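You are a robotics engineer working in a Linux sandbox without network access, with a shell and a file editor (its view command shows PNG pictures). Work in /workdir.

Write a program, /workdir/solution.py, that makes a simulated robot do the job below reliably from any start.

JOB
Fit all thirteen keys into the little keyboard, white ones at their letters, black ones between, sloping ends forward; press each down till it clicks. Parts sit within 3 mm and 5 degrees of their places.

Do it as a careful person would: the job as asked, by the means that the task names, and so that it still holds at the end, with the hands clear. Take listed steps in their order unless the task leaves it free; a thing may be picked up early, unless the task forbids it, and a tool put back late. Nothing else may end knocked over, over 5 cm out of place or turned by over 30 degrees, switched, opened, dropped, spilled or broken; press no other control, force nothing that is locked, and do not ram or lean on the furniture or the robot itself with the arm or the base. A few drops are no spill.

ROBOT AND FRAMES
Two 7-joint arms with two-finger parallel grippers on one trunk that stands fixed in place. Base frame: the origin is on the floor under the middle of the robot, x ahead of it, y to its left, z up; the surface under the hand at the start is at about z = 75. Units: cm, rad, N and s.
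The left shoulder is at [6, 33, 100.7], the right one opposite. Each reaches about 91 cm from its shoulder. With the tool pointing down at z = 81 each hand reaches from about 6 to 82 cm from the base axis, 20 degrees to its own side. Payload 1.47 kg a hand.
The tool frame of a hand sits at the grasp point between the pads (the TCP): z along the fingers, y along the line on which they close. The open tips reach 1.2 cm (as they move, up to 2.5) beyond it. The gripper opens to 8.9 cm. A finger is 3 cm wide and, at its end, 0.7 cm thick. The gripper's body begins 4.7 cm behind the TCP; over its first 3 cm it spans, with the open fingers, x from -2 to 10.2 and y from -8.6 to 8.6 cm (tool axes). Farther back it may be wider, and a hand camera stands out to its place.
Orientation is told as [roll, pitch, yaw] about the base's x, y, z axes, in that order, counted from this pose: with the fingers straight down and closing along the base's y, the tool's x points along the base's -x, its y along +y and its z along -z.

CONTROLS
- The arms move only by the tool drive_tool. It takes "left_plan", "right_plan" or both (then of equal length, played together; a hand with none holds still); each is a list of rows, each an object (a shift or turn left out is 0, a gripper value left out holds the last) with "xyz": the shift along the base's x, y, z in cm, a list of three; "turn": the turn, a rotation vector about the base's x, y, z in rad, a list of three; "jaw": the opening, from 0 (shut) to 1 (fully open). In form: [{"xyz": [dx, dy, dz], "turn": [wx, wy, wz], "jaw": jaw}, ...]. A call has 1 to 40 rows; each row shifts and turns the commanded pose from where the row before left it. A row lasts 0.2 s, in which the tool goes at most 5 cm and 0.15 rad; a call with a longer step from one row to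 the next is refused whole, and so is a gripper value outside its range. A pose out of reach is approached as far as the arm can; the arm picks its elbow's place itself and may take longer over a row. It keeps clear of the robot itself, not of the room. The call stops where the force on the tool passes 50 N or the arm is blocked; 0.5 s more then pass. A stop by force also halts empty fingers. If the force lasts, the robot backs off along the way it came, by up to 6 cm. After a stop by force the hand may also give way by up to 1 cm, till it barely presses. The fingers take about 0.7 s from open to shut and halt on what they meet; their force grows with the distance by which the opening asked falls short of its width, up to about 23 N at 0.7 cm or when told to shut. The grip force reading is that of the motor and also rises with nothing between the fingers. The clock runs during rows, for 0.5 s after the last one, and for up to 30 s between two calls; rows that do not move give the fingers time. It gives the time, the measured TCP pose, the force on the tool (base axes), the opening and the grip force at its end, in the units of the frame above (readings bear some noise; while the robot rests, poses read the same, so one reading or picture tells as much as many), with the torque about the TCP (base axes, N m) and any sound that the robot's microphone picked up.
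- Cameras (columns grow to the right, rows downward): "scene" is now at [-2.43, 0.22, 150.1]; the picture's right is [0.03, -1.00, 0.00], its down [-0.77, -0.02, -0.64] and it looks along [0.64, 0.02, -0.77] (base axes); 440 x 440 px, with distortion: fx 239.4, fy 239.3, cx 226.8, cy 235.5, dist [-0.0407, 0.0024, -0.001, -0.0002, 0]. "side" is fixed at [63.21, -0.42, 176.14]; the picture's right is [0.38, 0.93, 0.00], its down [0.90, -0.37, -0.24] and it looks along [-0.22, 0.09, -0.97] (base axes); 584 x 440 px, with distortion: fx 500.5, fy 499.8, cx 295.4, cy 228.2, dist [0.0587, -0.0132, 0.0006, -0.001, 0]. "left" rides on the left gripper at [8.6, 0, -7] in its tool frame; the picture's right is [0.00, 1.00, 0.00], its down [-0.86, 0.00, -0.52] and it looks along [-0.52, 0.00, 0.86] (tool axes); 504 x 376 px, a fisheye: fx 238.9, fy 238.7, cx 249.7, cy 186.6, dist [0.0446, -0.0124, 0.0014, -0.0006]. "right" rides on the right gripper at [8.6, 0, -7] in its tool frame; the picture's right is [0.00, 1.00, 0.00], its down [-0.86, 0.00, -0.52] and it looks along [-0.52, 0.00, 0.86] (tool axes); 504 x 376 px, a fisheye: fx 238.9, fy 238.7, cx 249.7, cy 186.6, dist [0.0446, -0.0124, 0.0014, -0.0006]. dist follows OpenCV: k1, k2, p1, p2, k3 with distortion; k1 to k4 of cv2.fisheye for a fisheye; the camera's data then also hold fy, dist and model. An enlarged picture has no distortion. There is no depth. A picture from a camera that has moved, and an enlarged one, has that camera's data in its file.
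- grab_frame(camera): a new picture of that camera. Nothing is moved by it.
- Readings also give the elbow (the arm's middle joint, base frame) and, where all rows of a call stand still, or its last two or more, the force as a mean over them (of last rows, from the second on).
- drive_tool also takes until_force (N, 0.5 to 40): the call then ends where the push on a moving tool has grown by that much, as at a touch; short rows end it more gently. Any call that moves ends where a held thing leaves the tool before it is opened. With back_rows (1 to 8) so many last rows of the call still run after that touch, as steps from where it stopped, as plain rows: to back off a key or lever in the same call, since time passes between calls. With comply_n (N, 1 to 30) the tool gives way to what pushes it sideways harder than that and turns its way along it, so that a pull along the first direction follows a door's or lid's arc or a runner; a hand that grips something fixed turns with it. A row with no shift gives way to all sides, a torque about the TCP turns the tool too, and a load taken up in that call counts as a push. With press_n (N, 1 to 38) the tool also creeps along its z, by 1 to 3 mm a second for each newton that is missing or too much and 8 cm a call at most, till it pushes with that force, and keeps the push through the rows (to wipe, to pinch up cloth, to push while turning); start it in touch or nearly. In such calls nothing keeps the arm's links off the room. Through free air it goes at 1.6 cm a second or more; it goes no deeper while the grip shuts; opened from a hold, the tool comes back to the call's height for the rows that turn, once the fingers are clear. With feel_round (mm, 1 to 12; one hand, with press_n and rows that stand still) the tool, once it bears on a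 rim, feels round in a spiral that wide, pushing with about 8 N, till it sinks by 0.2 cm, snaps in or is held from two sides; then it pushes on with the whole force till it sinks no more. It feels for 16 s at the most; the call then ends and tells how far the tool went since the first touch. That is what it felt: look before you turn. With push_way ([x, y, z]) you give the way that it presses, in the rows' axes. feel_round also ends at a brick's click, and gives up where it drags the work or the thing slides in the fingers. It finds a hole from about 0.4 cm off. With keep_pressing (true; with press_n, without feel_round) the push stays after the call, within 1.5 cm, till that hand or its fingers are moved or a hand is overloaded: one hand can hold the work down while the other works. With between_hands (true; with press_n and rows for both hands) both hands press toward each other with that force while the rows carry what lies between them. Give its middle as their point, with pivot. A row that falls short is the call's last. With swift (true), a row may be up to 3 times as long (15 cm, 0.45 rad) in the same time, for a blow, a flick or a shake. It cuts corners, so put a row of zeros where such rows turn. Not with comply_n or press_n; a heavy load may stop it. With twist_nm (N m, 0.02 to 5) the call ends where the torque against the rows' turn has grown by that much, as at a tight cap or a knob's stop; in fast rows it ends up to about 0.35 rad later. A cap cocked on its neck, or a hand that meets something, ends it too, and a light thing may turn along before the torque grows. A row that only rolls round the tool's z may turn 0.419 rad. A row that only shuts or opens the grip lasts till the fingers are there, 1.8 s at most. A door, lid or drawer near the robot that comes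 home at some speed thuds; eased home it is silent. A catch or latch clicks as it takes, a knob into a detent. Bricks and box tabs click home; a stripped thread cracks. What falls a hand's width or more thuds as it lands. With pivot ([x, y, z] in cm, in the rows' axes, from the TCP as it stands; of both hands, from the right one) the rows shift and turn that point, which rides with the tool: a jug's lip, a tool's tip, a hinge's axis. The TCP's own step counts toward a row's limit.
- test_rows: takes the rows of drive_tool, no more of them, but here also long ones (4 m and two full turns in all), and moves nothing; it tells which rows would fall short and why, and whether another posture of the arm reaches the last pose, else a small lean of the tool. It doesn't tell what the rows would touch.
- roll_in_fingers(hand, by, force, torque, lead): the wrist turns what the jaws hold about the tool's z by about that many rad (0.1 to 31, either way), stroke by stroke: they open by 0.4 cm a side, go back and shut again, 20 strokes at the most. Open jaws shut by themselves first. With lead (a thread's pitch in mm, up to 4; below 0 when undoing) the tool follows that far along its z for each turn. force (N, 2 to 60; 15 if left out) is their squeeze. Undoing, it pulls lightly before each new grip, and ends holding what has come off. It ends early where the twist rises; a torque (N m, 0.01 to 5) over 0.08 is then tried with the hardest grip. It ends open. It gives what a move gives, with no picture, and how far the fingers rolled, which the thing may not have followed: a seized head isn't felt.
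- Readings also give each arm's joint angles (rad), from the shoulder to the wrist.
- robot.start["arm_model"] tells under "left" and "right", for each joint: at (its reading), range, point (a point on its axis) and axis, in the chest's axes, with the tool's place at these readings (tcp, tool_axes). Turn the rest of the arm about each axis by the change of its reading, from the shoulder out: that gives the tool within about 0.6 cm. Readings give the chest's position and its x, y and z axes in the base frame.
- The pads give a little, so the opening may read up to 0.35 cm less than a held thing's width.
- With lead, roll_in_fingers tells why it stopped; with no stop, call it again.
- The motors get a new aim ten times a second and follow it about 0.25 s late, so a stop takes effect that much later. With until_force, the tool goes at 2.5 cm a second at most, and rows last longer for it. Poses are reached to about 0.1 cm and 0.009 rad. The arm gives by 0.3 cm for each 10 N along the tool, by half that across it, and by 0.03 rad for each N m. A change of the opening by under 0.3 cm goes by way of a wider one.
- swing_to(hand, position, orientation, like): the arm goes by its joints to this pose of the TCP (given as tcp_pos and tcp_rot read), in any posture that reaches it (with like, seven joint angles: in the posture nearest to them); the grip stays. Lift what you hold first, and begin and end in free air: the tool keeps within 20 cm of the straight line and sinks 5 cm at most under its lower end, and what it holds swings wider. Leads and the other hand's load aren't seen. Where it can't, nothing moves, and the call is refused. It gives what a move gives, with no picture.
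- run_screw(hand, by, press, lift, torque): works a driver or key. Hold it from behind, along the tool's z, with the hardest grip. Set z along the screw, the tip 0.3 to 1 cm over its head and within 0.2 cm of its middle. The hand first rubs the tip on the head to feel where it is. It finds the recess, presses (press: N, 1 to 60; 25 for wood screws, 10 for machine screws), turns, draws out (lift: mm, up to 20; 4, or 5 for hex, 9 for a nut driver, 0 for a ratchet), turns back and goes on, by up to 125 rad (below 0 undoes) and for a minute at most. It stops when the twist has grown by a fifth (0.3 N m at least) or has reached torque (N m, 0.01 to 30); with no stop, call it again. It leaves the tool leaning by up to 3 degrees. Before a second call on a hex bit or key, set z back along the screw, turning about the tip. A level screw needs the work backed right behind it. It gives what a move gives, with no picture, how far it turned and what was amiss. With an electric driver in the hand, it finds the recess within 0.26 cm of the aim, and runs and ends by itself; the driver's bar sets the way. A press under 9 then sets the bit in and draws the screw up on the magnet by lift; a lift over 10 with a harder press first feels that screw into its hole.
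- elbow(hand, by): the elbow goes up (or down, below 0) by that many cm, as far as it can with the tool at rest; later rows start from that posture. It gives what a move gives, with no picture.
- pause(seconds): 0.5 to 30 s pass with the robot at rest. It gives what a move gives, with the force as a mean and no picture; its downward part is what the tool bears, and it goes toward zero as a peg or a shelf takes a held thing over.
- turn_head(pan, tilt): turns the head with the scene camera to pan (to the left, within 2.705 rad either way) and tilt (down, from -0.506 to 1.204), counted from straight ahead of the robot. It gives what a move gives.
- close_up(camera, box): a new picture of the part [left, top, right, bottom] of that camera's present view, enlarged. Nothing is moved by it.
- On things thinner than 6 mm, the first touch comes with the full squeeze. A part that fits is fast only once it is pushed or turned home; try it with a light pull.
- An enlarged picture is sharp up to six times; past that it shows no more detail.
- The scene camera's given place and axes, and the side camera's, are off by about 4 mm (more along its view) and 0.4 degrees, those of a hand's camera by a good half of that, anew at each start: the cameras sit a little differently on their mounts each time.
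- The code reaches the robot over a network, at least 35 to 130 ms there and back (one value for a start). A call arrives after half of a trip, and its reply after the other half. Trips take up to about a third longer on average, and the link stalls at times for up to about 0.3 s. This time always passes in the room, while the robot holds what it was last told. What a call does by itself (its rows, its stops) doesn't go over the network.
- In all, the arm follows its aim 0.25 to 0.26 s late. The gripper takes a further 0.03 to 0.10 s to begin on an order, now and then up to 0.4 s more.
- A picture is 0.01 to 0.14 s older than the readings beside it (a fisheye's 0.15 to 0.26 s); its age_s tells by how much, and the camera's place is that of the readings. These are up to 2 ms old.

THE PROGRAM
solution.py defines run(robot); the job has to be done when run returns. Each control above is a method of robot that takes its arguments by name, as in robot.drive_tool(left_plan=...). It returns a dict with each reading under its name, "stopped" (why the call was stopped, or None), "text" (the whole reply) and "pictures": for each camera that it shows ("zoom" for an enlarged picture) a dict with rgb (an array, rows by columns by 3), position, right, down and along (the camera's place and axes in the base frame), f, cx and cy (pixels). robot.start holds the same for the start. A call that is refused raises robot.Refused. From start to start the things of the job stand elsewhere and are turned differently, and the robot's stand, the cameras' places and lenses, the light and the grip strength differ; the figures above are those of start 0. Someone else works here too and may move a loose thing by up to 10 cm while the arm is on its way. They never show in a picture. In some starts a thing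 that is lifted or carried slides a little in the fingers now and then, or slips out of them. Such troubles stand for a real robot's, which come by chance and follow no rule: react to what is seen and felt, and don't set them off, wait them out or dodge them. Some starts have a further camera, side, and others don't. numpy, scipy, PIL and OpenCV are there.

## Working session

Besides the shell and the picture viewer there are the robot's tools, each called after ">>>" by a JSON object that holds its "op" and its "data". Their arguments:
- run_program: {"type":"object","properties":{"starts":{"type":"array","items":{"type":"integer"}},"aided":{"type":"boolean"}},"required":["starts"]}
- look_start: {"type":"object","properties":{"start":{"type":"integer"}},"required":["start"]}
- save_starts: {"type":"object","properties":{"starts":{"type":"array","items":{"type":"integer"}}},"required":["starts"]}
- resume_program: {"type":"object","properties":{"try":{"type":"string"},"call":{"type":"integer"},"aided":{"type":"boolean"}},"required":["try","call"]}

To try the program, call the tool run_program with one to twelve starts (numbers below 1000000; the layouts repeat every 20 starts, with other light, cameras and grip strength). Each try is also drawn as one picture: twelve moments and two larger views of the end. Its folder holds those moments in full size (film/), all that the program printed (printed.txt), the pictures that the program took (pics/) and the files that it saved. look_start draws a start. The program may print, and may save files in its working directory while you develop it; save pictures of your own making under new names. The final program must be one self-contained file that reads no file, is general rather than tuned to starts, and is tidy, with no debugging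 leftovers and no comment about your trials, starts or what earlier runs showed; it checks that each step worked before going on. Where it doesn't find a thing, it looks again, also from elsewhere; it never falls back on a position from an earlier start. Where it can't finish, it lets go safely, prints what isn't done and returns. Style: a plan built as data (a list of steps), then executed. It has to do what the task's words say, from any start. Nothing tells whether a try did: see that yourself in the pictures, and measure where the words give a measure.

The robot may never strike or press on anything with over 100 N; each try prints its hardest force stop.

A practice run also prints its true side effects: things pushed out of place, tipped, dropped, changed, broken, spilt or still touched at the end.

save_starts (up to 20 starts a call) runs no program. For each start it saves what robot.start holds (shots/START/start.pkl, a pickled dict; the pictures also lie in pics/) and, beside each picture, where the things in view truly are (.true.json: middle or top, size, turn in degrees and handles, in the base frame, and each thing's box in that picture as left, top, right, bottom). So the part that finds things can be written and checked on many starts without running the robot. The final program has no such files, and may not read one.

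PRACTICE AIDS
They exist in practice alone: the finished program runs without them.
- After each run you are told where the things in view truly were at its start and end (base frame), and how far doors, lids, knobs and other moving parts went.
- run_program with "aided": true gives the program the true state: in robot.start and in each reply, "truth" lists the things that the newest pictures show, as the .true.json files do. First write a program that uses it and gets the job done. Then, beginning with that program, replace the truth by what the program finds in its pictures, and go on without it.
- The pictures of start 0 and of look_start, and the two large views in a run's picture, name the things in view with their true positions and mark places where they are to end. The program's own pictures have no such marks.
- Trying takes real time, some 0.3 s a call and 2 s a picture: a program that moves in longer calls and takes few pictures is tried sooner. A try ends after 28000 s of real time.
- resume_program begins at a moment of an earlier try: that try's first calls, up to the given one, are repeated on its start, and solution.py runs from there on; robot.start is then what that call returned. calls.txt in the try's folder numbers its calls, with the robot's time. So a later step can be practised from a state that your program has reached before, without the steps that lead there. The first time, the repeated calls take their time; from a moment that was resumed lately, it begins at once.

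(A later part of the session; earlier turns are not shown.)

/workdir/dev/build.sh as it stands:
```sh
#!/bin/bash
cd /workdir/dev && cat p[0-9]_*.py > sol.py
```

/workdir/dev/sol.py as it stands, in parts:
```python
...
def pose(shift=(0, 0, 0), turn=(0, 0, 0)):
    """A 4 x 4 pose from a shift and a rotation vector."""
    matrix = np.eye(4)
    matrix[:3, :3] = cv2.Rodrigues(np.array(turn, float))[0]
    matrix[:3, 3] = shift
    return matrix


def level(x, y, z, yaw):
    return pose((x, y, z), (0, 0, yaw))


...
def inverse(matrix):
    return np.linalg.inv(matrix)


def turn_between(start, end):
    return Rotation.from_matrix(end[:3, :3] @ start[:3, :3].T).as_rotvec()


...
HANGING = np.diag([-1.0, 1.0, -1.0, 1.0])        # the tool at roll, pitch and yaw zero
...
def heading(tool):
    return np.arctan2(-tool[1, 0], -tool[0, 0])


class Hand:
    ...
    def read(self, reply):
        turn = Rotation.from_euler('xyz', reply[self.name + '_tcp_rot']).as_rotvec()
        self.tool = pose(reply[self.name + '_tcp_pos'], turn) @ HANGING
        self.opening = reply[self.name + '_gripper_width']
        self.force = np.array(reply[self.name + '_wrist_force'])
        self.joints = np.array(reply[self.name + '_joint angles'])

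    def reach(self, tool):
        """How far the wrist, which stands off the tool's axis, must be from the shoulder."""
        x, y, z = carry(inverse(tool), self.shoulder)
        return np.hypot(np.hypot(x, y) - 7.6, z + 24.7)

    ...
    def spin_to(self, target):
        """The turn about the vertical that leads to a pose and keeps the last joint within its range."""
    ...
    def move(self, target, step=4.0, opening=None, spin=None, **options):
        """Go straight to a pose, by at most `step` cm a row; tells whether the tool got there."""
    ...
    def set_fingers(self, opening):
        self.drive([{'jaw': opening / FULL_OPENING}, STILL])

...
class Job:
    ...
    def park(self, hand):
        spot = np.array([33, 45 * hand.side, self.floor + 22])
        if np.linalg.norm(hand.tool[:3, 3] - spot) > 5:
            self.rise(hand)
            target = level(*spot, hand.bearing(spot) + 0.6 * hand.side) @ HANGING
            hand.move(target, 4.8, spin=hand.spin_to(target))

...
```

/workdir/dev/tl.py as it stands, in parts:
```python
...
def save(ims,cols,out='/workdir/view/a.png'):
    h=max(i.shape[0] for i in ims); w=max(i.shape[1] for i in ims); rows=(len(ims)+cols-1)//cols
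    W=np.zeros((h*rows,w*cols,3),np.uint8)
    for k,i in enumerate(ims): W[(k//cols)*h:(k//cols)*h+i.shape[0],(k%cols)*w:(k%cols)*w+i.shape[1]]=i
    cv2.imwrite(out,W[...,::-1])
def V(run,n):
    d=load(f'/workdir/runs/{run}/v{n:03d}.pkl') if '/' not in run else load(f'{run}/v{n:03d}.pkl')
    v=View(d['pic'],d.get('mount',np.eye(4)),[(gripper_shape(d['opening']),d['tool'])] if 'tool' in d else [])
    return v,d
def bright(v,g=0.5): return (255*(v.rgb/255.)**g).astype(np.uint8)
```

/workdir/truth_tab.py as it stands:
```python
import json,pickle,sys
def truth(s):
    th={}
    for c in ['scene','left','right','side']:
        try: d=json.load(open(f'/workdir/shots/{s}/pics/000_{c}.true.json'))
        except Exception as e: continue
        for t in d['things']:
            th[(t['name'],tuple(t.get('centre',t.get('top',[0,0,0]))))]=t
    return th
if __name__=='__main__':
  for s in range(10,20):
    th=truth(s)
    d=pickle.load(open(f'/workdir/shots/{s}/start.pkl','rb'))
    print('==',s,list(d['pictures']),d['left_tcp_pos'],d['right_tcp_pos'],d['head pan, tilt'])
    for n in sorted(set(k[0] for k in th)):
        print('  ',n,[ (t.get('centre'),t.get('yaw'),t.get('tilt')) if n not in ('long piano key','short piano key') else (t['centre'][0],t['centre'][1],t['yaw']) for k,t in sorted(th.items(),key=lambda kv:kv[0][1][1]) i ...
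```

```bash
cd /workdir && for x in "25 291" "25 366" "37 264" "39 425" "26 138"; do set -- $x; grep -E "^\[ *$(($2+1)) " runs/008_start$1/log.txt | cut -c1-110 | head -4; done; grep -E "pic" runs/008_start31/log.txt | sed -n '20,30p' | cut -c1-80 | tr '\n' ' '; grep "{" runs/008_start37/log.txt | cut -c1-600
```

```text
[292 559.0]   pic 65 [189, 81, 314, 275] look<inspect<fit
[292 559.0]   creases inspect<fit<run 0.69 [-0.1 -0.   0. ]
[292 559.0]   creases inspect<fit<run 0.52 [ 0.07 -0.    0.  ]
[292 559.0] TROUBLE the key is not where it was
[367 705.0]   pic 87 [193, 80, 316, 274] look<inspect<fit
[367 705.0]   creases inspect<fit<run 0.28 [-0.3 -0.   0. ]
[367 705.0]   creases inspect<fit<run 0.27 [ 0.65 -0.    0.  ]
[367 705.0] TROUBLE the key is not where it was
[265 420.5]   pic 60 [186, 81, 304, 270] look<inspect<fit
[265 420.5]   creases inspect<fit<run 0.11 [-0.18 -0.    0.  ]
[265 420.5]   creases inspect<fit<run 0.11 [ 0.15 -0.    0.  ]
[265 420.5] TROUBLE the key is not where it was
[426 710.6]   pic 109 [193, 81, 313, 270] look<inspect<fit
[426 710.6]   creases inspect<fit<run 0.36 [ 0.25 -0.    0.  ]
[426 710.6]   creases inspect<fit<run 0.22 [-0.83 -0.    0.  ]
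[426 710.6] TROUBLE the key is not where it was
[139 226.3]   pic 31 [188, 2, 318, 275] look<inspect<fit
[139 226.3]   read A [0.96, 0.25] [  49.51   11.55   75.81 -162.5 ]
[139 226.3] TROUBLE there is no room for the fingers beside the key
[ 50 110.9]   l set_fingers<pick<fit 2 [28.95, 24.57, 78.96] [-0.007, 0.0, -3.03 [ 51 112.3]   l set_fingers<pick<fit 2 [28.95, 24.57, 78.96] [-0.007, 0.0, -3.03 [ 53 113.9]   pic 14  run<run [ 56 122.4]   pic 15  look<overview<locate_keyboard [ 59 129.6]   pic 16 [139, 0, 380, 216] look<keyboard_view<confirm_keyboard [ 61 132.2]   pic 17  look<overview<survey [ 63 136.4]   pic 18  look<overview<survey [ 65 143.6]   pic 19 [184, 20, 309, 279] look<inspect<fit [ 66 145.4]   l move<pick<fit 4 [35.44, 22.64, 81.96] [0.002, 0.003, -3.026] F [ [ 67 147.8]   l move<pick<fit 9 [35.47, 22.69, 78.99] [0.002, 0.003, -3.026] F [ [ 68 149.1]   l set_fingers<pick<fit 2 [35.46, 22.7, 79.0] [0.002, -0.005, -3.02 [ 25  48.8] {'high C': [38.6, -13.5, -164.9], 'G': [38.3, -24.3, -163.1], 'C': [38.3, -18.5, -152.9], 'E': [38.7, -8.4, -155.9], 'A#': [53.4, -19.9, -164.3], 'F#': [53.5, -14.8, -154.5], 'G#': [39.8, -15.4, -165.0], 'A': [38.7, 23.6, -160.1], 'B': [38.6, 34.4, -154.6], 'D': [38.6, 29.3, -161.8], 'F': [38.5, 40.8, -151.2], 'D#': [53.8, 27.2, -4.1], 'C#': [53.5, 34.9, -147.3]}
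```

```bash
cd /workdir && cat > dev/t8.py <<'EOF'
from tl import *
ims=[]
for r,n in (('008_start25',65),('008_start25',87),('008_start39',109),('008_start37',60),('008_start26',31),('007_start1',95),('007_start2',72)):
    v,d=V(r,n); ims.append(bright(v,0.6)[:,60:-60])
v,d=V('008_start37',8); print(d['where']); ims.append(bright(v,0.6)[:,60:-60])
save(ims,4)
EOF
cd dev; python3 t8.py
```

```text
look<overview<survey
```

View /workdir/view/a.png

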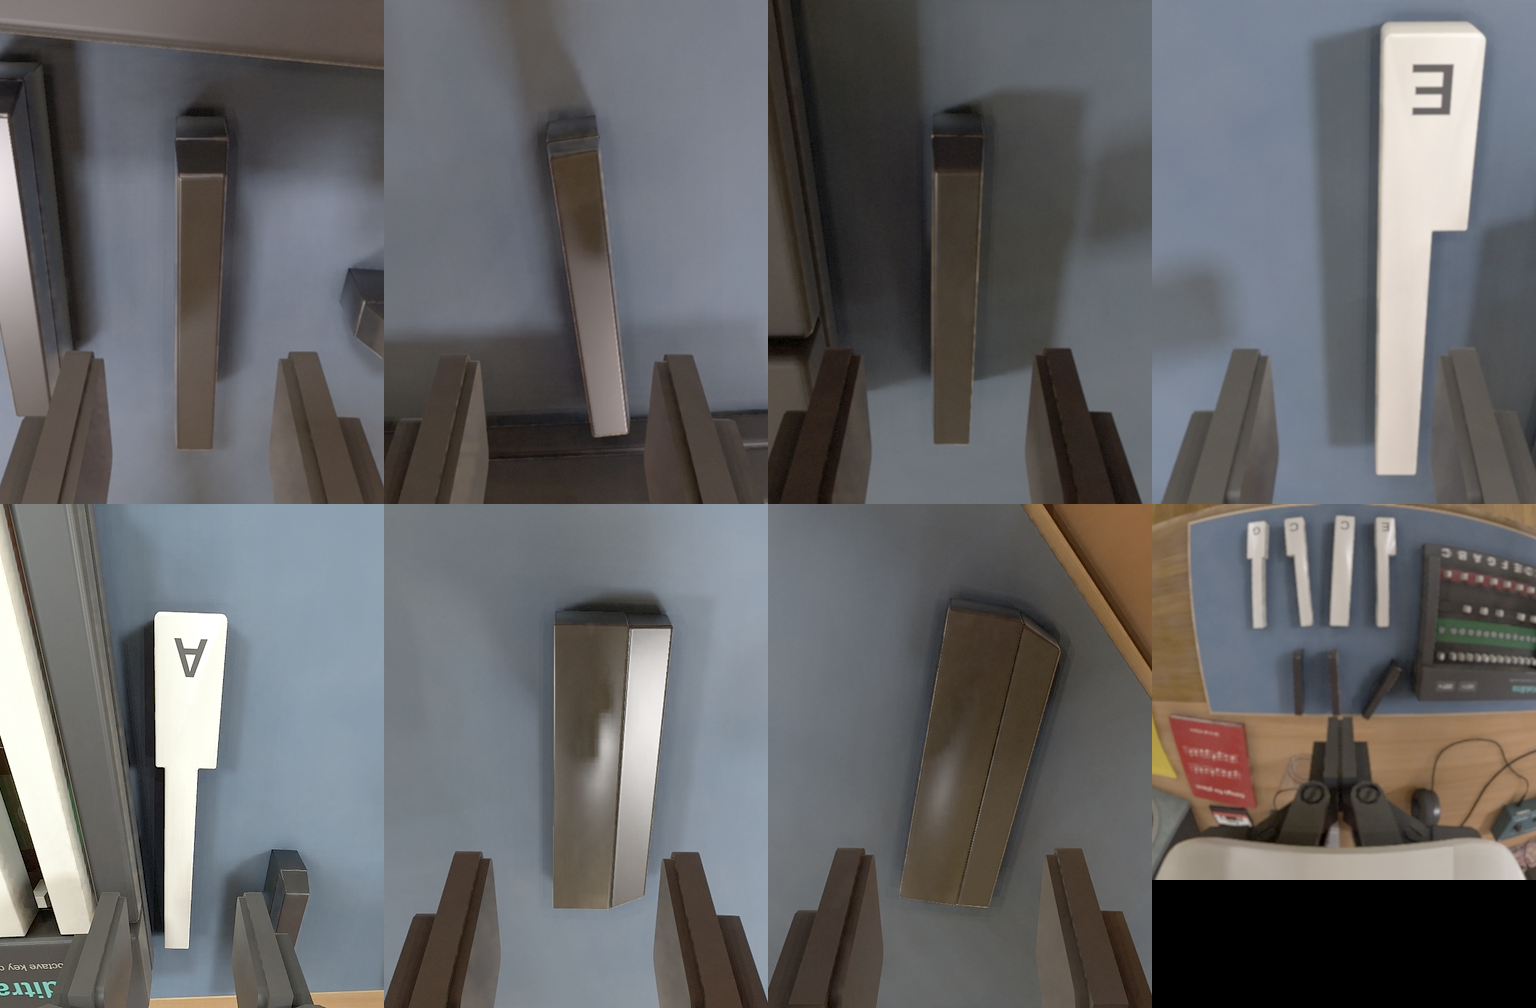

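```bash
cd /workdir && cat > dev/x1.py <<'EOF'


def run(robot):
    np.set_printoptions(precision=2, suppress=True, linewidth=200)
    import pickle
    job = Job(robot); R, L = job.hands['right'], job.hands['left']
    def T(x, y, z, yaw, roll=0, pitch=0): return level(x, y, z, yaw) @ pose(turn=(roll, pitch, 0)) @ HANGING
    def go(h, t, tag, spin=None):
        ok = h.move(t, 4.8, spin=h.spin_to(t) if spin is None else spin); print(tag, ok, h.tool[:3, 3], round(heading(h.tool), 2), h.joints, round(h.reach(t), 1)); return ok
    def test(h, t):
        rows = [{'xyz': (t[:3, 3] - h.aim[:3, 3]).tolist(), 'turn': turn_between(h.aim, t).tolist()}]
        return robot.test_rows(**{h.name + '_plan': rows})['text']
    def swing(h, t, like):
        rot = Rotation.from_matrix((t @ inverse(HANGING))[:3, :3]).as_euler('xyz')
        try:
            r = robot.swing_to(hand=h.name, position=t[:3, 3].tolist(), orientation=rot.tolist(), like=like); h.read(r); h.aim = h.tool; print('swing', r['time'], h.tool[:3, 3], h.joints)
        except robot.Refused as e: print('refused', e)
    job.park(L); job.park(R); print('park', R.joints, L.joints)
    tour = [(68, -1.6, 86, -1.65), (55, -20, 86, 0), (33, -30, 86, 0), (28, -12, 86, 3.1), (58.6, 7, 86, 3.1), (50, 16, 86, 0), (33, 10, 86, 1.6), (72, -25, 86, 0), (35, -45, 97, -1.0)]
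    for p in tour: go(R, T(*p), p)
    q = R.joints.copy(); like = [q[0] - np.pi, -q[1], q[2] + np.pi, *q[3:]]
    swing(R, R.aim, like)
    for p in tour: go(R, T(*p), p)
    go(R, T(50, -15, 96, 0), 'mid'); swing(R, R.aim, [0.4, 0.1, 0, 2.0, 0, 1.2, float(R.joints[6])])
    for p in tour: go(R, T(*p), p)
    # handover
    job.hands['right'].set_fingers(2.9); L.set_fingers(3.2)
    tipA = np.array([50, -15, 88.0])
    A = pose(tipA, (np.pi / 4, 0, 0)) @ pose((0, 0, 1.5)) @ HANGING
    go(R, T(50, -15, 92, 0), 'A0'); go(R, A, 'A', 0)
    for yaw in (0, np.pi):
        for dx in (7, -7) if yaw == 0 else (7,):
            B = pose(tipA + (dx, 0, 0), (-np.pi / 4, 0, 0)) @ pose((0, 0, 1.5)) @ level(0, 0, 0, yaw) @ HANGING
            pre = B @ pose((0, 0, -10)); go(L, T(*pre[:3, 3] + (0, 5, 2), yaw), 'B0'); go(L, pre, 'pre', 0)
            for d in (7, 6, 5, 4.5, 4, 3.5):
                B2 = pose((np.sign(dx) * d - dx, 0, 0)) @ B
                print('  yaw', yaw, 'dx', np.sign(dx) * d, test(L, B2)[:160].replace('\n', ' '))
            for c in ('left', 'right'):
                pic = robot.grab_frame(camera=c)['pictures'][c]; pickle.dump((pic, dict(L=L.tool, R=R.tool)), open(f'h_{yaw:.0f}_{dx}_{c}.pkl', 'wb'))
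            go(L, T(*pre[:3, 3] + (0, 8, 2), yaw), 'back', 0)
EOF
dev/build.sh; cat dev/sol.py dev/x1.py > solution.py
```

```text
(no output)
```

>>> {"op": "run_program", "data": {"starts": [25], "aided": true}}

```text
start 25: the program ran to its end; ended at 181 s after 69 calls; force stops 0; side effects: none; picture: runs/009_start25/film.png
truly, at the start (base frame, cm): little keyboard middle [60.9, 3.5, 77.8], turned 175.0 degrees; long piano key middle [53.6, -24.0, 76.7], turned -86.0 degrees; long piano key middle [53.6, 24.5, 76.7], turned -93.0 degrees; long piano key middle [53.6, -13.0, 76.7], turned -88.0 degrees; long piano key middle [53.6, 35.5, 76.7], turned -87.0 degrees; long piano key middle [53.6, -29.5, 76.7], turned -92.0 degrees; long piano key middle [53.6, 19.0, 76.7], turned -92.0 degrees; long piano key middle [53.6, 30.0, 76.7], turned -89.0 degrees; long piano key middle [53.6, -18.5, 76.7], turned -93.0 degrees; short piano key middle [68.5, 30.0, 77.2], turned -85.0 degrees; short piano key middle [68.5, -14.5, 77.2], turned -94.0 degrees; short piano key middle [68.5, 20.5, 77.2], turned -96.0 degrees; short piano key middle [68.5, -19.5, 77.2], turned -87.0 degrees; short piano key middle [68.5, -24.5, 77.2], turned -92.0 degrees; work board middle [59.3, 3.0, 75.4], turned -90.0 degrees
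truly, at the end (base frame, cm): little keyboard middle [60.9, 3.5, 77.8], turned 175.0 degrees; long piano key middle [53.6, -24.0, 76.7], turned -86.0 degrees; long piano key middle [53.6, 24.5, 76.7], turned -93.0 degrees; long piano key middle [53.6, -13.0, 76.7], turned -88.0 degrees; long piano key middle [53.6, 35.5, 76.7], turned -87.0 degrees; long piano key middle [53.6, -29.5, 76.7], turned -92.0 degrees; long piano key middle [53.6, 19.0, 76.7], turned -92.0 degrees; long piano key middle [53.6, 30.0, 76.7], turned -89.0 degrees; long piano key middle [53.6, -18.5, 76.7], turned -93.0 degrees; short piano key middle [68.5, 30.0, 77.2], turned -85.0 degrees; short piano key middle [68.5, -14.5, 77.2], turned -94.0 degrees; short piano key middle [68.5, 20.5, 77.2], turned -96.0 degrees; short piano key middle [68.5, -19.5, 77.2], turned -87.0 degrees; short piano key middle [68.5, -24.5, 77.2], turned -92.0 degrees; work board middle [59.3, 3.0, 75.4], turned -90.0 degrees; headphone lead middle [86.5, 11.6, 76.0]
65 [ 0.5   0.95 -0.06  0.92  0.05  1.26 -1.04] 62.7
(55, -20, 86, 0) True [ 54.83 -19.97  85.99] 0.0 [ 0.1   0.25  0.17  2.05 -0.05  0.84 -2.85] 44.2
(33, -30, 86, 0) True [ 32.94 -30.01  85.82] -0.0 [ 0.14 -0.54 -0.03  2.88 -0.02  0.81 -3.02] 22.0
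(28, -12, 86, 3.1) True [ 28.04 -11.94  85.94] 3.1 [-0.2  -0.68  0.99  2.73  0.7   0.96  0.26] 24.9
(58.6, 7, 86, 3.1) True [58.63  6.89 86.07] 3.1 [-1.98 -0.96  2.26  1.21  0.71  1.28  0.35] 59.3
(50, 16, 86, 0) True [50.01 16.11 85.96] -0.0 [-1.97 -0.83  2.62  1.24  0.41  1.18 -2.5 ] 59.1
(33, 10, 86, 1.6) True [32.99  9.88 85.94] 1.6 [-0.95 -0.93  1.7   1.97  0.99  1.24  1.9 ] 44.3
(72, -25, 86, 0) True [ 72.   -24.91  86.02] -0.0 [-2.95 -0.79  3.04  1.2   0.08  1.15 -3.06] 59.7
(35, -45, 97, -1.0) True [ 35.   -45.    96.81] -1.0 [-2.67  0.75  2.42  2.51 -0.49  1.27 -2.08] 31.7
A0 True [ 49.92 -14.81  91.98] 0.0 [-1.95 -0.1   2.33  2.1   0.09  0.98 -2.82] 43.0
A False [ 49.92 -15.21  91.12] -0.01 [-2.63 -0.03  2.93  2.2   0.33  0.86 -3.05] 36.8
B0 True [57.14 -1.84 98.18] 0.01 [ 0.9   0.56 -0.44  1.28  0.23  1.35 -2.67] 58.5
pre True [56.93 -6.85 96.18] -0.0 [-0.13  0.49  0.75  1.78  0.59  0.67 -3.06] 49.6
  yaw 0 dx 7 every row is in reach
  yaw 0 dx 6 every row is in reach
  yaw 0 dx 5 every row is in reach
  yaw 0 dx 4.5 every row is in reach
  yaw 0 dx 4 every row is in reach
  yaw 0 dx 3.5 every row is in reach
back True [56.96  1.13 98.16] 0.0 [ 0.25  0.48  0.41  1.4  -0.2   1.31 -2.46] 57.0
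B0 True [42.95 -1.71 98.11] 0.0 [ 0.27  0.13  0.51  1.86 -0.07  1.17 -2.33] 48.6
pre True [43.01 -7.01 96.09] -0.01 [-0.81  0.76  1.57  2.29 -0.34  0.36 -2.31] 37.6
  yaw 0 dx -7 every row is in reach
  yaw 0 dx -6 every row is in reach
  yaw 0 dx -5 every row is in reach
  yaw 0 dx -4.5 every row is in reach
  yaw 0 dx -4 every row is in reach
  yaw 0 dx -3.5 every row is in reach
back True [43.05  1.16 98.24] -0.0 [-0.64  0.33  1.49  1.93 -0.35  1.2  -2.17] 46.8
B0 True [56.86 -1.89 98.15] 3.14 [ 0.2   0.58  0.58  1.28 -0.32  1.37  0.78] 58.5
pre True [57.   -6.92 96.14] -3.14 [-0.32  0.6   0.99  1.8   0.33  0.6   0.24] 49.6
  yaw 3.141592653589793 dx 7 every row is in reach
  yaw 3.141592653589793 dx 6 every row is in reach
  yaw 3.141592653589793 dx 5 every row is in reach
  yaw 3.141592653589793 dx 4.5 every row is in reach
  yaw 3.141592653589793 dx 4 every row is in reach
  yaw 3.141592653589793 dx 3.5 every row is in reach
back True [56.96  1.02 98.24] -3.14 [ 0.13  0.52  0.59  1.39 -0.29  1.32  0.73] 57.0
```

```bash
cd /workdir && ls -la . dev runs && wc -l dev/p*.py && cat dev/build.sh dev/mk.sh && cat dev/p1_model.py
```

```text
.:
total 152
drwxr-xr-x  8 agent agent  4096 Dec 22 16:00 .
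drwxr-xr-x 22 root  root   4096 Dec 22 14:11 ..
-rw-r--r--  1 agent agent  1746 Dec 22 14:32 ba1.py
drwxr-xr-x  2 agent agent  4096 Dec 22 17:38 dev
-rw-r--r--  1 agent agent  4057 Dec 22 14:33 edge0.py
-rw-r--r--  1 agent agent  1901 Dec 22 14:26 explib.py
-rw-r--r--  1 agent agent   996 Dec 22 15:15 fitb.py
-rw-r--r--  1 agent agent  1826 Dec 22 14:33 fitkb.py
-rw-r--r--  1 agent agent  1090 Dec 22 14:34 fitkb2.py
-rw-r--r--  1 agent agent   996 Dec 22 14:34 fitunder.py
-rw-r--r--  1 agent agent  1078 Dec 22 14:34 fitw.py
-rw-r--r--  1 agent agent   176 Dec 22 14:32 fix0.npy
-rw-r--r--  1 agent agent  1562 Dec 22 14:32 geo.py
-rw-r--r--  1 agent agent  1836 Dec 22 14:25 kin.py
-rw-r--r--  1 agent agent  1660 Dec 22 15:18 letters.py
-rw-r--r--  1 agent agent   768 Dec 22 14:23 mont.py
drwxr-xr-x  2 agent agent  4096 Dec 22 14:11 pics
drwxr-xr-x 24 agent agent  4096 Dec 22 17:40 runs
drwxr-xr-x 22 agent agent  4096 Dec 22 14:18 shots
-rw-r--r--  1 agent agent 60829 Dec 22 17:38 solution.py
drwxr-xr-x  3 agent agent  4096 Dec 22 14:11 start0
-rw-r--r--  1 agent agent  1723 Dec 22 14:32 sweep.py
-rw-r--r--  1 agent agent   827 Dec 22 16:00 truth_tab.py
drwxr-xr-x  2 agent agent  4096 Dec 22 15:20 view

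dev:
total 220
drwxr-xr-x 2 agent agent  4096 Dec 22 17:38 .
drwxr-xr-x 8 agent agent  4096 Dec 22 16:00 ..
-rw-r--r-- 1 agent agent   256 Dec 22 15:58 M0.npy
-rwxr-xr-x 1 agent agent    56 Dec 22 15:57 build.sh
-rw-r--r-- 1 agent agent  4594 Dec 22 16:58 devhook.py
-rw-r--r-- 1 agent agent   343 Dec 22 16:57 ed.py
-rw-r--r-- 1 agent agent  4852 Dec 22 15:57 explore5.py
-rw-r--r-- 1 agent agent   753 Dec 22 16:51 lg.py
-rwxr-xr-x 1 agent agent   143 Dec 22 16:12 mk.sh
-rw-r--r-- 1 agent agent 11526 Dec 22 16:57 p1_model.py
-rw-r--r-- 1 agent agent  9624 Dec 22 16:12 p2_view.py
-rw-r--r-- 1 agent agent  8234 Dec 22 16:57 p3_spot.py
-rw-r--r-- 1 agent agent  6278 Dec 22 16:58 p4_hand.py
-rw-r--r-- 1 agent agent 22583 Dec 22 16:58 p5_job.py
-rw-r--r-- 1 agent agent 58245 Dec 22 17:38 sol.py
-rw-r--r-- 1 agent agent  1252 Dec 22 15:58 t2.py
-rw-r--r-- 1 agent agent  1734 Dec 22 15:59 t3.py
-rw-r--r-- 1 agent agent  2088 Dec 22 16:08 t4.py
-rw-r--r-- 1 agent agent   906 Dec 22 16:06 t5.py
-rw-r--r-- 1 agent agent   385 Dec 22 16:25 t6.py
-rw-r--r-- 1 agent agent   703 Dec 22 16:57 t7.py
-rw-r--r-- 1 agent agent   313 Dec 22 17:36 t8.py
-rw-r--r-- 1 agent agent   601 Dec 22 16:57 t9.py
-rw-r--r-- 1 agent agent   755 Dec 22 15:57 t_kb.py
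-rw-r--r-- 1 agent agent  1974 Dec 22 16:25 tl.py
-rw-r--r-- 1 agent agent   785 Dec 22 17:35 tr.py
-rw-r--r-- 1 agent agent  2584 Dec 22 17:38 x1.py

runs:
total 96
drwxr-xr-x 24 agent agent 4096 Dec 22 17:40 .
drwxr-xr-x  8 agent agent 4096 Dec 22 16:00 ..
drwxr-xr-x  3 agent agent 4096 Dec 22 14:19 002_start1
drwxr-xr-x  4 agent agent 4096 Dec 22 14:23 003_start0
drwxr-xr-x  4 agent agent 4096 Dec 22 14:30 004_start0
drwxr-xr-x  4 agent agent 4096 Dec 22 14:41 005_start0
drwxr-xr-x  4 agent agent 4096 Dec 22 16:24 006_start0
drwxr-xr-x  4 agent agent 4096 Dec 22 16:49 007_start1
drwxr-xr-x  4 agent agent 4096 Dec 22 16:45 007_start2
drwxr-xr-x  4 agent agent 4096 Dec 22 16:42 007_start3
drwxr-xr-x  4 agent agent 4096 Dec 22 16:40 007_start5
drwxr-xr-x  4 agent agent 4096 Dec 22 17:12 008_start24
drwxr-xr-x  4 agent agent 4096 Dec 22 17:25 008_start25
drwxr-xr-x  4 agent agent 4096 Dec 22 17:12 008_start26
drwxr-xr-x  4 agent agent 4096 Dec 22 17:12 008_start27
drwxr-xr-x  4 agent agent 4096 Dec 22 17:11 008_start28
drwxr-xr-x  4 agent agent 4096 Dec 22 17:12 008_start29
drwxr-xr-x  4 agent agent 4096 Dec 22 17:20 008_start31
drwxr-xr-x  4 agent agent 4096 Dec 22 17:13 008_start32
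drwxr-xr-x  4 agent agent 4096 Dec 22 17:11 008_start33
drwxr-xr-x  4 agent agent 4096 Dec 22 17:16 008_start35
drwxr-xr-x  4 agent agent 4096 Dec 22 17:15 008_start37
drwxr-xr-x  4 agent agent 4096 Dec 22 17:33 008_start39
drwxr-xr-x  4 agent agent 4096 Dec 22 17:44 009_start25
  231 dev/p1_model.py
  178 dev/p2_view.py
  157 dev/p3_spot.py
  124 dev/p4_hand.py
  445 dev/p5_job.py
 1135 total
#!/bin/bash
cd /workdir/dev && cat p[0-9]_*.py > sol.py
#!/bin/bash
cd /workdir/dev && ./build.sh && python3 -c "import sol" && cat sol.py devhook.py > ../solution.py && echo built $(wc -l < sol.py)
"""Fit the thirteen keys into the little keyboard and press each one down till it clicks.

The hand cameras find the keyboard and the keys by matching models of them to the pictures. Each
key is gripped from above, measured again in the fingers together with the keyboard, lowered onto
its two pegs, let go and pressed home with the shut fingertips. Units: cm, rad, N.
"""
import copy
import itertools

import cv2
import numpy as np
from scipy import ndimage
from scipy.optimize import linear_sum_assignment
from scipy.spatial.transform import Rotation


# ------------------------------------------------------------------------------------------ poses

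def pose(shift=(0, 0, 0), turn=(0, 0, 0)):
    """A 4 x 4 pose from a shift and a rotation vector."""
    matrix = np.eye(4)
    matrix[:3, :3] = cv2.Rodrigues(np.array(turn, float))[0]
    matrix[:3, 3] = shift
    return matrix


def level(x, y, z, yaw):
    return pose((x, y, z), (0, 0, yaw))


def lifted(matrix, height):
    return pose((0, 0, height)) @ matrix


def carry(matrix, points):
    return np.asarray(points, float) @ matrix[:3, :3].T + matrix[:3, 3]


def inverse(matrix):
    return np.linalg.inv(matrix)


def turn_between(start, end):
    return Rotation.from_matrix(end[:3, :3] @ start[:3, :3].T).as_rotvec()


def unit(vectors):
    return vectors / np.linalg.norm(vectors, axis=-1, keepdims=True)


def wrapped(angle):
    return (angle + np.pi) % (2 * np.pi) - np.pi


# ----------------------------------------------------------------------------------------- models
# Keyboard axes: x from its middle to the player's right, y backward from the front of the white
# keys, z up from the board. A key's axes are alike, from the front of its base, in line with its
# rear socket.

IVORY, EBONY, INK = (205, 198, 180), (28, 26, 26), (70, 68, 68)
CASE, FELT, CIRCUIT, CONTACT = (58, 57, 57), (112, 52, 54), (58, 104, 70), (135, 133, 133)
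BOARD, GRIPPER = (80, 98, 122), (60, 58, 52)

PITCH = 2.35
NOTES = ['C', 'C#', 'D', 'D#', 'E', 'F', 'F#', 'G', 'G#', 'A', 'A#', 'B', 'high C']
WHITES = [note for note in NOTES if '#' not in note]
BLACKS = [note for note in NOTES if '#' in note]
LANES = np.array([3 / 5] * 5 + [4 / 7] * 7 + [1]) * PITCH
LANE_WIDTH = dict(zip(NOTES, LANES))
LANE_X = dict(zip(NOTES, np.cumsum(LANES) - LANES / 2 - 4 * PITCH))
HEAD_X = {note: (i - 3.5) * PITCH for i, note in enumerate(WHITES)}
SEAT_Z, PEG_TOP, CHEEK_TOP, WHITE_TOP, HOUSING_TOP = 2.1, 3.2, 3.2, 3.9, 4.1
CASE_OUTLINE = (-11.2, 11.2, -2.0, 19.0)
KEY_LETTER_Y, KEY_LETTER_SIZE = 1.215, 1.07

# Outlines of the printed letters in hundredths of a cm; further outlines are holes.
LETTERS = {
    'C': [[-21, 52, -36, 44, -46, 33, -50, 24, -53, 7, -50, -22, -39, -39, -22, -50, -9, -53, 12, -53,
           28, -48, 43, -35, 48, -23, 29, -16, 23, -25, 11, -34, -10, -34, -21, -25, -27, -15, -29, 0,
           -26, 19, -15, 33, -2, 37, 13, 35, 24, 26, 27, 20, 48, 27, 41, 39, 25, 51, -3, 54]],
    'D': [[-51, 54, -51, -54, 6, -53, 29, -43, 43, -26, 48, -11, 47, 18, 36, 38, 19, 50, 2, 54],
          [-26, 36, -1, 36, 15, 27, 23, 10, 23, -8, 16, -24, 2, -35, -26, -36]],
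    'E': [[-46, 53, -46, -53, 43, -53, 43, -37, -22, -37, -22, -8, 36, -8, 36, 10, -22, 10, -22, 37,
           40, 37, 40, 53]],
    'F': [[40, 53, -40, 53, -40, -53, -17, -53, -17, -14, 38, -14, 38, 3, -17, 3, -17, 36, 40, 36]],
    'G': [[-14, 53, -35, 45, -51, 26, -55, 8, -55, -8, -51, -26, -34, -46, -15, -53, 8, -54, 35, -46,
           50, -35, 50, 3, 2, 3, 2, -14, 28, -14, 28, -27, 14, -35, 3, -37, -12, -35, -21, -29, -28, -19,
           -31, -8, -31, 9, -27, 22, -16, 33, -9, 36, 7, 36, 16, 32, 26, 21, 47, 28, 36, 43, 24, 50, 4, 54]],
    'A': [[-15, 53, -55, -53, -31, -53, -21, -27, 18, -27, 27, -53, 51, -53, 12, 53],
          [-2, 33, 13, -10, -17, -10]],
    'B': [[-47, 52, -47, -53, 17, -54, 39, -46, 49, -31, 49, -18, 41, -5, 27, 1, 42, 17, 42, 34, 37, 43,
           28, 49, 17, 52],
          [-24, -8, 14, -8, 23, -14, 26, -25, 20, -34, 13, -37, -24, -37],
          [-24, 36, 13, 35, 19, 27, 19, 18, 8, 10, -24, 10]],
}


class Shape:
    """Convex blocks and flat marks, with points along the edges that a camera can measure."""

    def __init__(self):
        self.planes = np.zeros((0, 10, 4))   # per block: outward normals and offsets of its faces
        self.colours = np.zeros((0, 3))      # per block
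        self.corners = np.zeros((0, 3))
        self.edges = np.zeros((0, 4, 3))     # point, tangent, normals of the near and far face
        self.owners = np.zeros(0, int)       # the block of each edge point, -1 on a mark
        self.signs = np.zeros(0)             # 1 where the inner side is the lighter, else -1
        self.patches = []                    # outlines and colours as seen from above

    def add_block(self, rings, colour, traced=None):
        """Stack rectangles (left, right, front, back, z). Edges to measure: 'all', 'top' or none."""
        corners = np.array([[(x0, y0, z), (x1, y0, z), (x1, y1, z), (x0, y1, z)]
                            for x0, x1, y0, y1, z in rings], float).reshape(-1, 3)
        top = len(corners) - 4
        faces = [(top, top + 1, top + 2, top + 3), (3, 2, 1, 0)]
        faces += [(k + i, k + (i + 1) % 4, k + 4 + (i + 1) % 4, k + 4 + i)
                  for k in range(0, top, 4) for i in range(4)]
        quads = corners[np.array(faces)]
        normals = unit(np.cross(quads[:, 2] - quads[:, 0], quads[:, 3] - quads[:, 1]))
        planes = np.c_[normals, (normals * quads[:, 0]).sum(1)]
        sides = {(face[i - 1], face[i]): k for k, face in enumerate(faces) for i in range(4)}
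        for (a, b), k in sides.items():
            if traced == 'all' or (traced == 'top' and k == 0):
                self.trace(corners[a], corners[b], normals[k], normals[sides[b, a]], len(self.planes), colour)
        self.planes = np.r_[self.planes, [np.resize(planes, (10, 4))]]
        self.colours = np.r_[self.colours, [colour]]
        self.corners = np.r_[self.corners, corners]
        self.patches.append(([np.c_[corners[:4, :2], corners[top:, 2]]], colour))

    def add_box(self, x0, x1, y0, y1, z0, z1, colour, traced=None):
        self.add_block([(x0, x1, y0, y1, z0), (x0, x1, y0, y1, z1)], colour, traced)

    def add_mark(self, outlines, centre, colour):
        """A flat mark that faces up; its outlines run with the mark on their left."""
        outlines = [np.c_[outline, np.zeros(len(outline))] + centre for outline in outlines]
        for outline in outlines:
            for start, end in zip(outline, np.roll(outline, -1, axis=0)):
                self.trace(start, end, (0, 0, 1), (0, 0, -1), -1, colour)
        self.patches.append((outlines, colour))

    def add_letter(self, letter, centre, size, colour):
        self.add_mark([np.reshape(outline, (-1, 2)) * size / 100 for outline in LETTERS[letter]], centre, colour)

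    def trace(self, start, end, near, far, owner, colour):
        length = np.linalg.norm(end - start)
        count = int(length / 0.17) if length < 2.5 else int(length / 0.25)
        shares = (np.arange(count) + 0.75) / (count + 0.5)
        points = [(start + (end - start) * share, (end - start) / length, near, far) for share in shares]
        self.edges = np.r_[self.edges, np.reshape(points, (-1, 4, 3))]
        self.owners = np.r_[self.owners, [owner] * count].astype(int)
        self.signs = np.r_[self.signs, [1 if min(colour) > 100 else -1] * count]

    def depths(self, origin, rays):
        """How far each ray runs to each block; infinite where it misses."""
        normals = self.planes[..., :3].reshape(-1, 3).astype(np.float32)
        slopes = normals @ rays.T.astype(np.float32)
        gaps = (self.planes[..., 3].ravel() - normals @ origin).astype(np.float32)
        steps = (gaps[:, None] / np.where(slopes == 0, 1e-9, slopes)).reshape(len(self.planes), 10, len(rays))
        entering = slopes.reshape(steps.shape) < 0
        enter = np.where(entering, steps, -np.inf).max(1)
        leave = np.where(entering, np.inf, steps).min(1)
        return np.where((enter < leave) & (leave > 0), enter, np.inf).T

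    def plan_view(self, bounds, step, ground):
        """A picture from above, x to the right and y downward."""
        x0, x1, y0, y1 = bounds
        size = (round((x1 - x0) / step), round((y1 - y0) / step))
        picture = np.full((size[1] * 4, size[0] * 4, 3), ground, np.uint8)
        for outlines, colour in sorted(self.patches, key=lambda patch: patch[0][0][0, 2]):
            cv2.fillPoly(picture, [np.round((outline[:, :2] - (x0, y0)) * 4 / step - 0.5).astype(np.int32)
                                   for outline in outlines], colour)
        return cv2.resize(picture, size, interpolation=cv2.INTER_AREA).astype(np.float32)


def add_key(shape, note, origin=(0, 0, 0), traced='all'):
    x, y, z = origin
    if note in BLACKS:
        shape.add_block([(x - 0.62, x + 0.62, y, y + 9.05, z), (x - 0.62, x + 0.62, y, y + 9.05, z + 1.7),
                         (x - 0.515, x + 0.515, y + 0.5, y + 9.05, z + 2.9)], EBONY, traced)
    else:
        head, half = x + HEAD_X[note] - LANE_X[note], LANE_WIDTH[note] / 2 - 0.05
        shape.add_box(head - 1.125, head + 1.125, y, y + 4.8, z, z + 1.8, IVORY, traced)
        shape.add_box(x - half, x + half, y + 4.7, y + 14, z, z + 1.8, IVORY, traced)
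        shape.add_letter(note[-1], (head, y + KEY_LETTER_Y, z + 1.81), KEY_LETTER_SIZE, INK)
    return shape


def seat(note):
    """Where a key belongs, in the keyboard's axes."""
    return pose((LANE_X[note], 4.975 if note in BLACKS else 0, SEAT_Z))


def keyboard_shape(seated):
    shape = Shape()
    left, right, front, back = CASE_OUTLINE
    shape.add_box(left, right, front, back, 0, 1.8, CASE)
    shape.add_box(left, -9.5, -0.1, 14.2, 1.8, CHEEK_TOP, CASE)
    shape.add_box(9.5, right, -0.1, 14.2, 1.8, CHEEK_TOP, CASE)
    shape.add_box(left, right, 14.2, back, 1.8, HOUSING_TOP, CASE)
    shape.add_box(-9.4, 9.4, 1.3, 2.7, 1.8, SEAT_Z, FELT)
    shape.add_box(-9.4, 9.4, 7.8, 11.0, 1.8, 1.9, CIRCUIT)
    circle = 0.45 * np.array([(np.cos(a), np.sin(a)) for a in np.arange(12) * np.pi / 6])
    for note in WHITES:
        shape.add_letter(note[-1], (HEAD_X[note], -0.93, 1.83), 1.0, IVORY)
    for note in NOTES:
        if note in seated:
            add_key(shape, note, seat(note)[:3, 3], 'top' if note in WHITES else None)
            continue
        shape.patches.append(([np.c_[circle + (LANE_X[note], 9.4), np.full(12, 2.0)]], CONTACT))
        for x, y in ((HEAD_X[note], 2.0) if note in WHITES else (LANE_X[note], 6.2), (LANE_X[note], 12.8)):
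            shank = (x - 0.3, x + 0.3, y - 0.4, y + 0.4)
            shape.add_block([(*shank, SEAT_Z), (*shank, PEG_TOP - 0.24),
                             (x - 0.18, x + 0.18, y - 0.28, y + 0.28, PEG_TOP)], IVORY, 'all')
    return shape


TIP, FINGER_WIDTH, FINGER_THICKNESS, FULL_OPENING = 2.45, 3.0, 0.7, 8.9


def gripper_shape(opening):
    """What the gripper hides from its own camera, in the tool's axes."""
    shape = Shape()
    for side in (1, -1):
        shape.add_box(-1.6, 1.6, *sorted(side * (opening / 2 + np.array([0.06, 0.9]))), -1, TIP + 0.1, GRIPPER)
        shape.add_box(-1.9, 1.9, *sorted(side * (opening / 2 + np.array([0.06, 2.4]))), -2.5, 0.2, GRIPPER)
        shape.add_box(-1.9, 1.9, *sorted(side * (opening / 2 + np.array([0.06, 7.0]))), -6, -2.0, GRIPPER)
    shape.add_box(-2, 2.6, -7, 7, -9, -4.2, GRIPPER)
    return shape


KEY_SHAPES = {note: add_key(Shape(), note) for note in NOTES}
```

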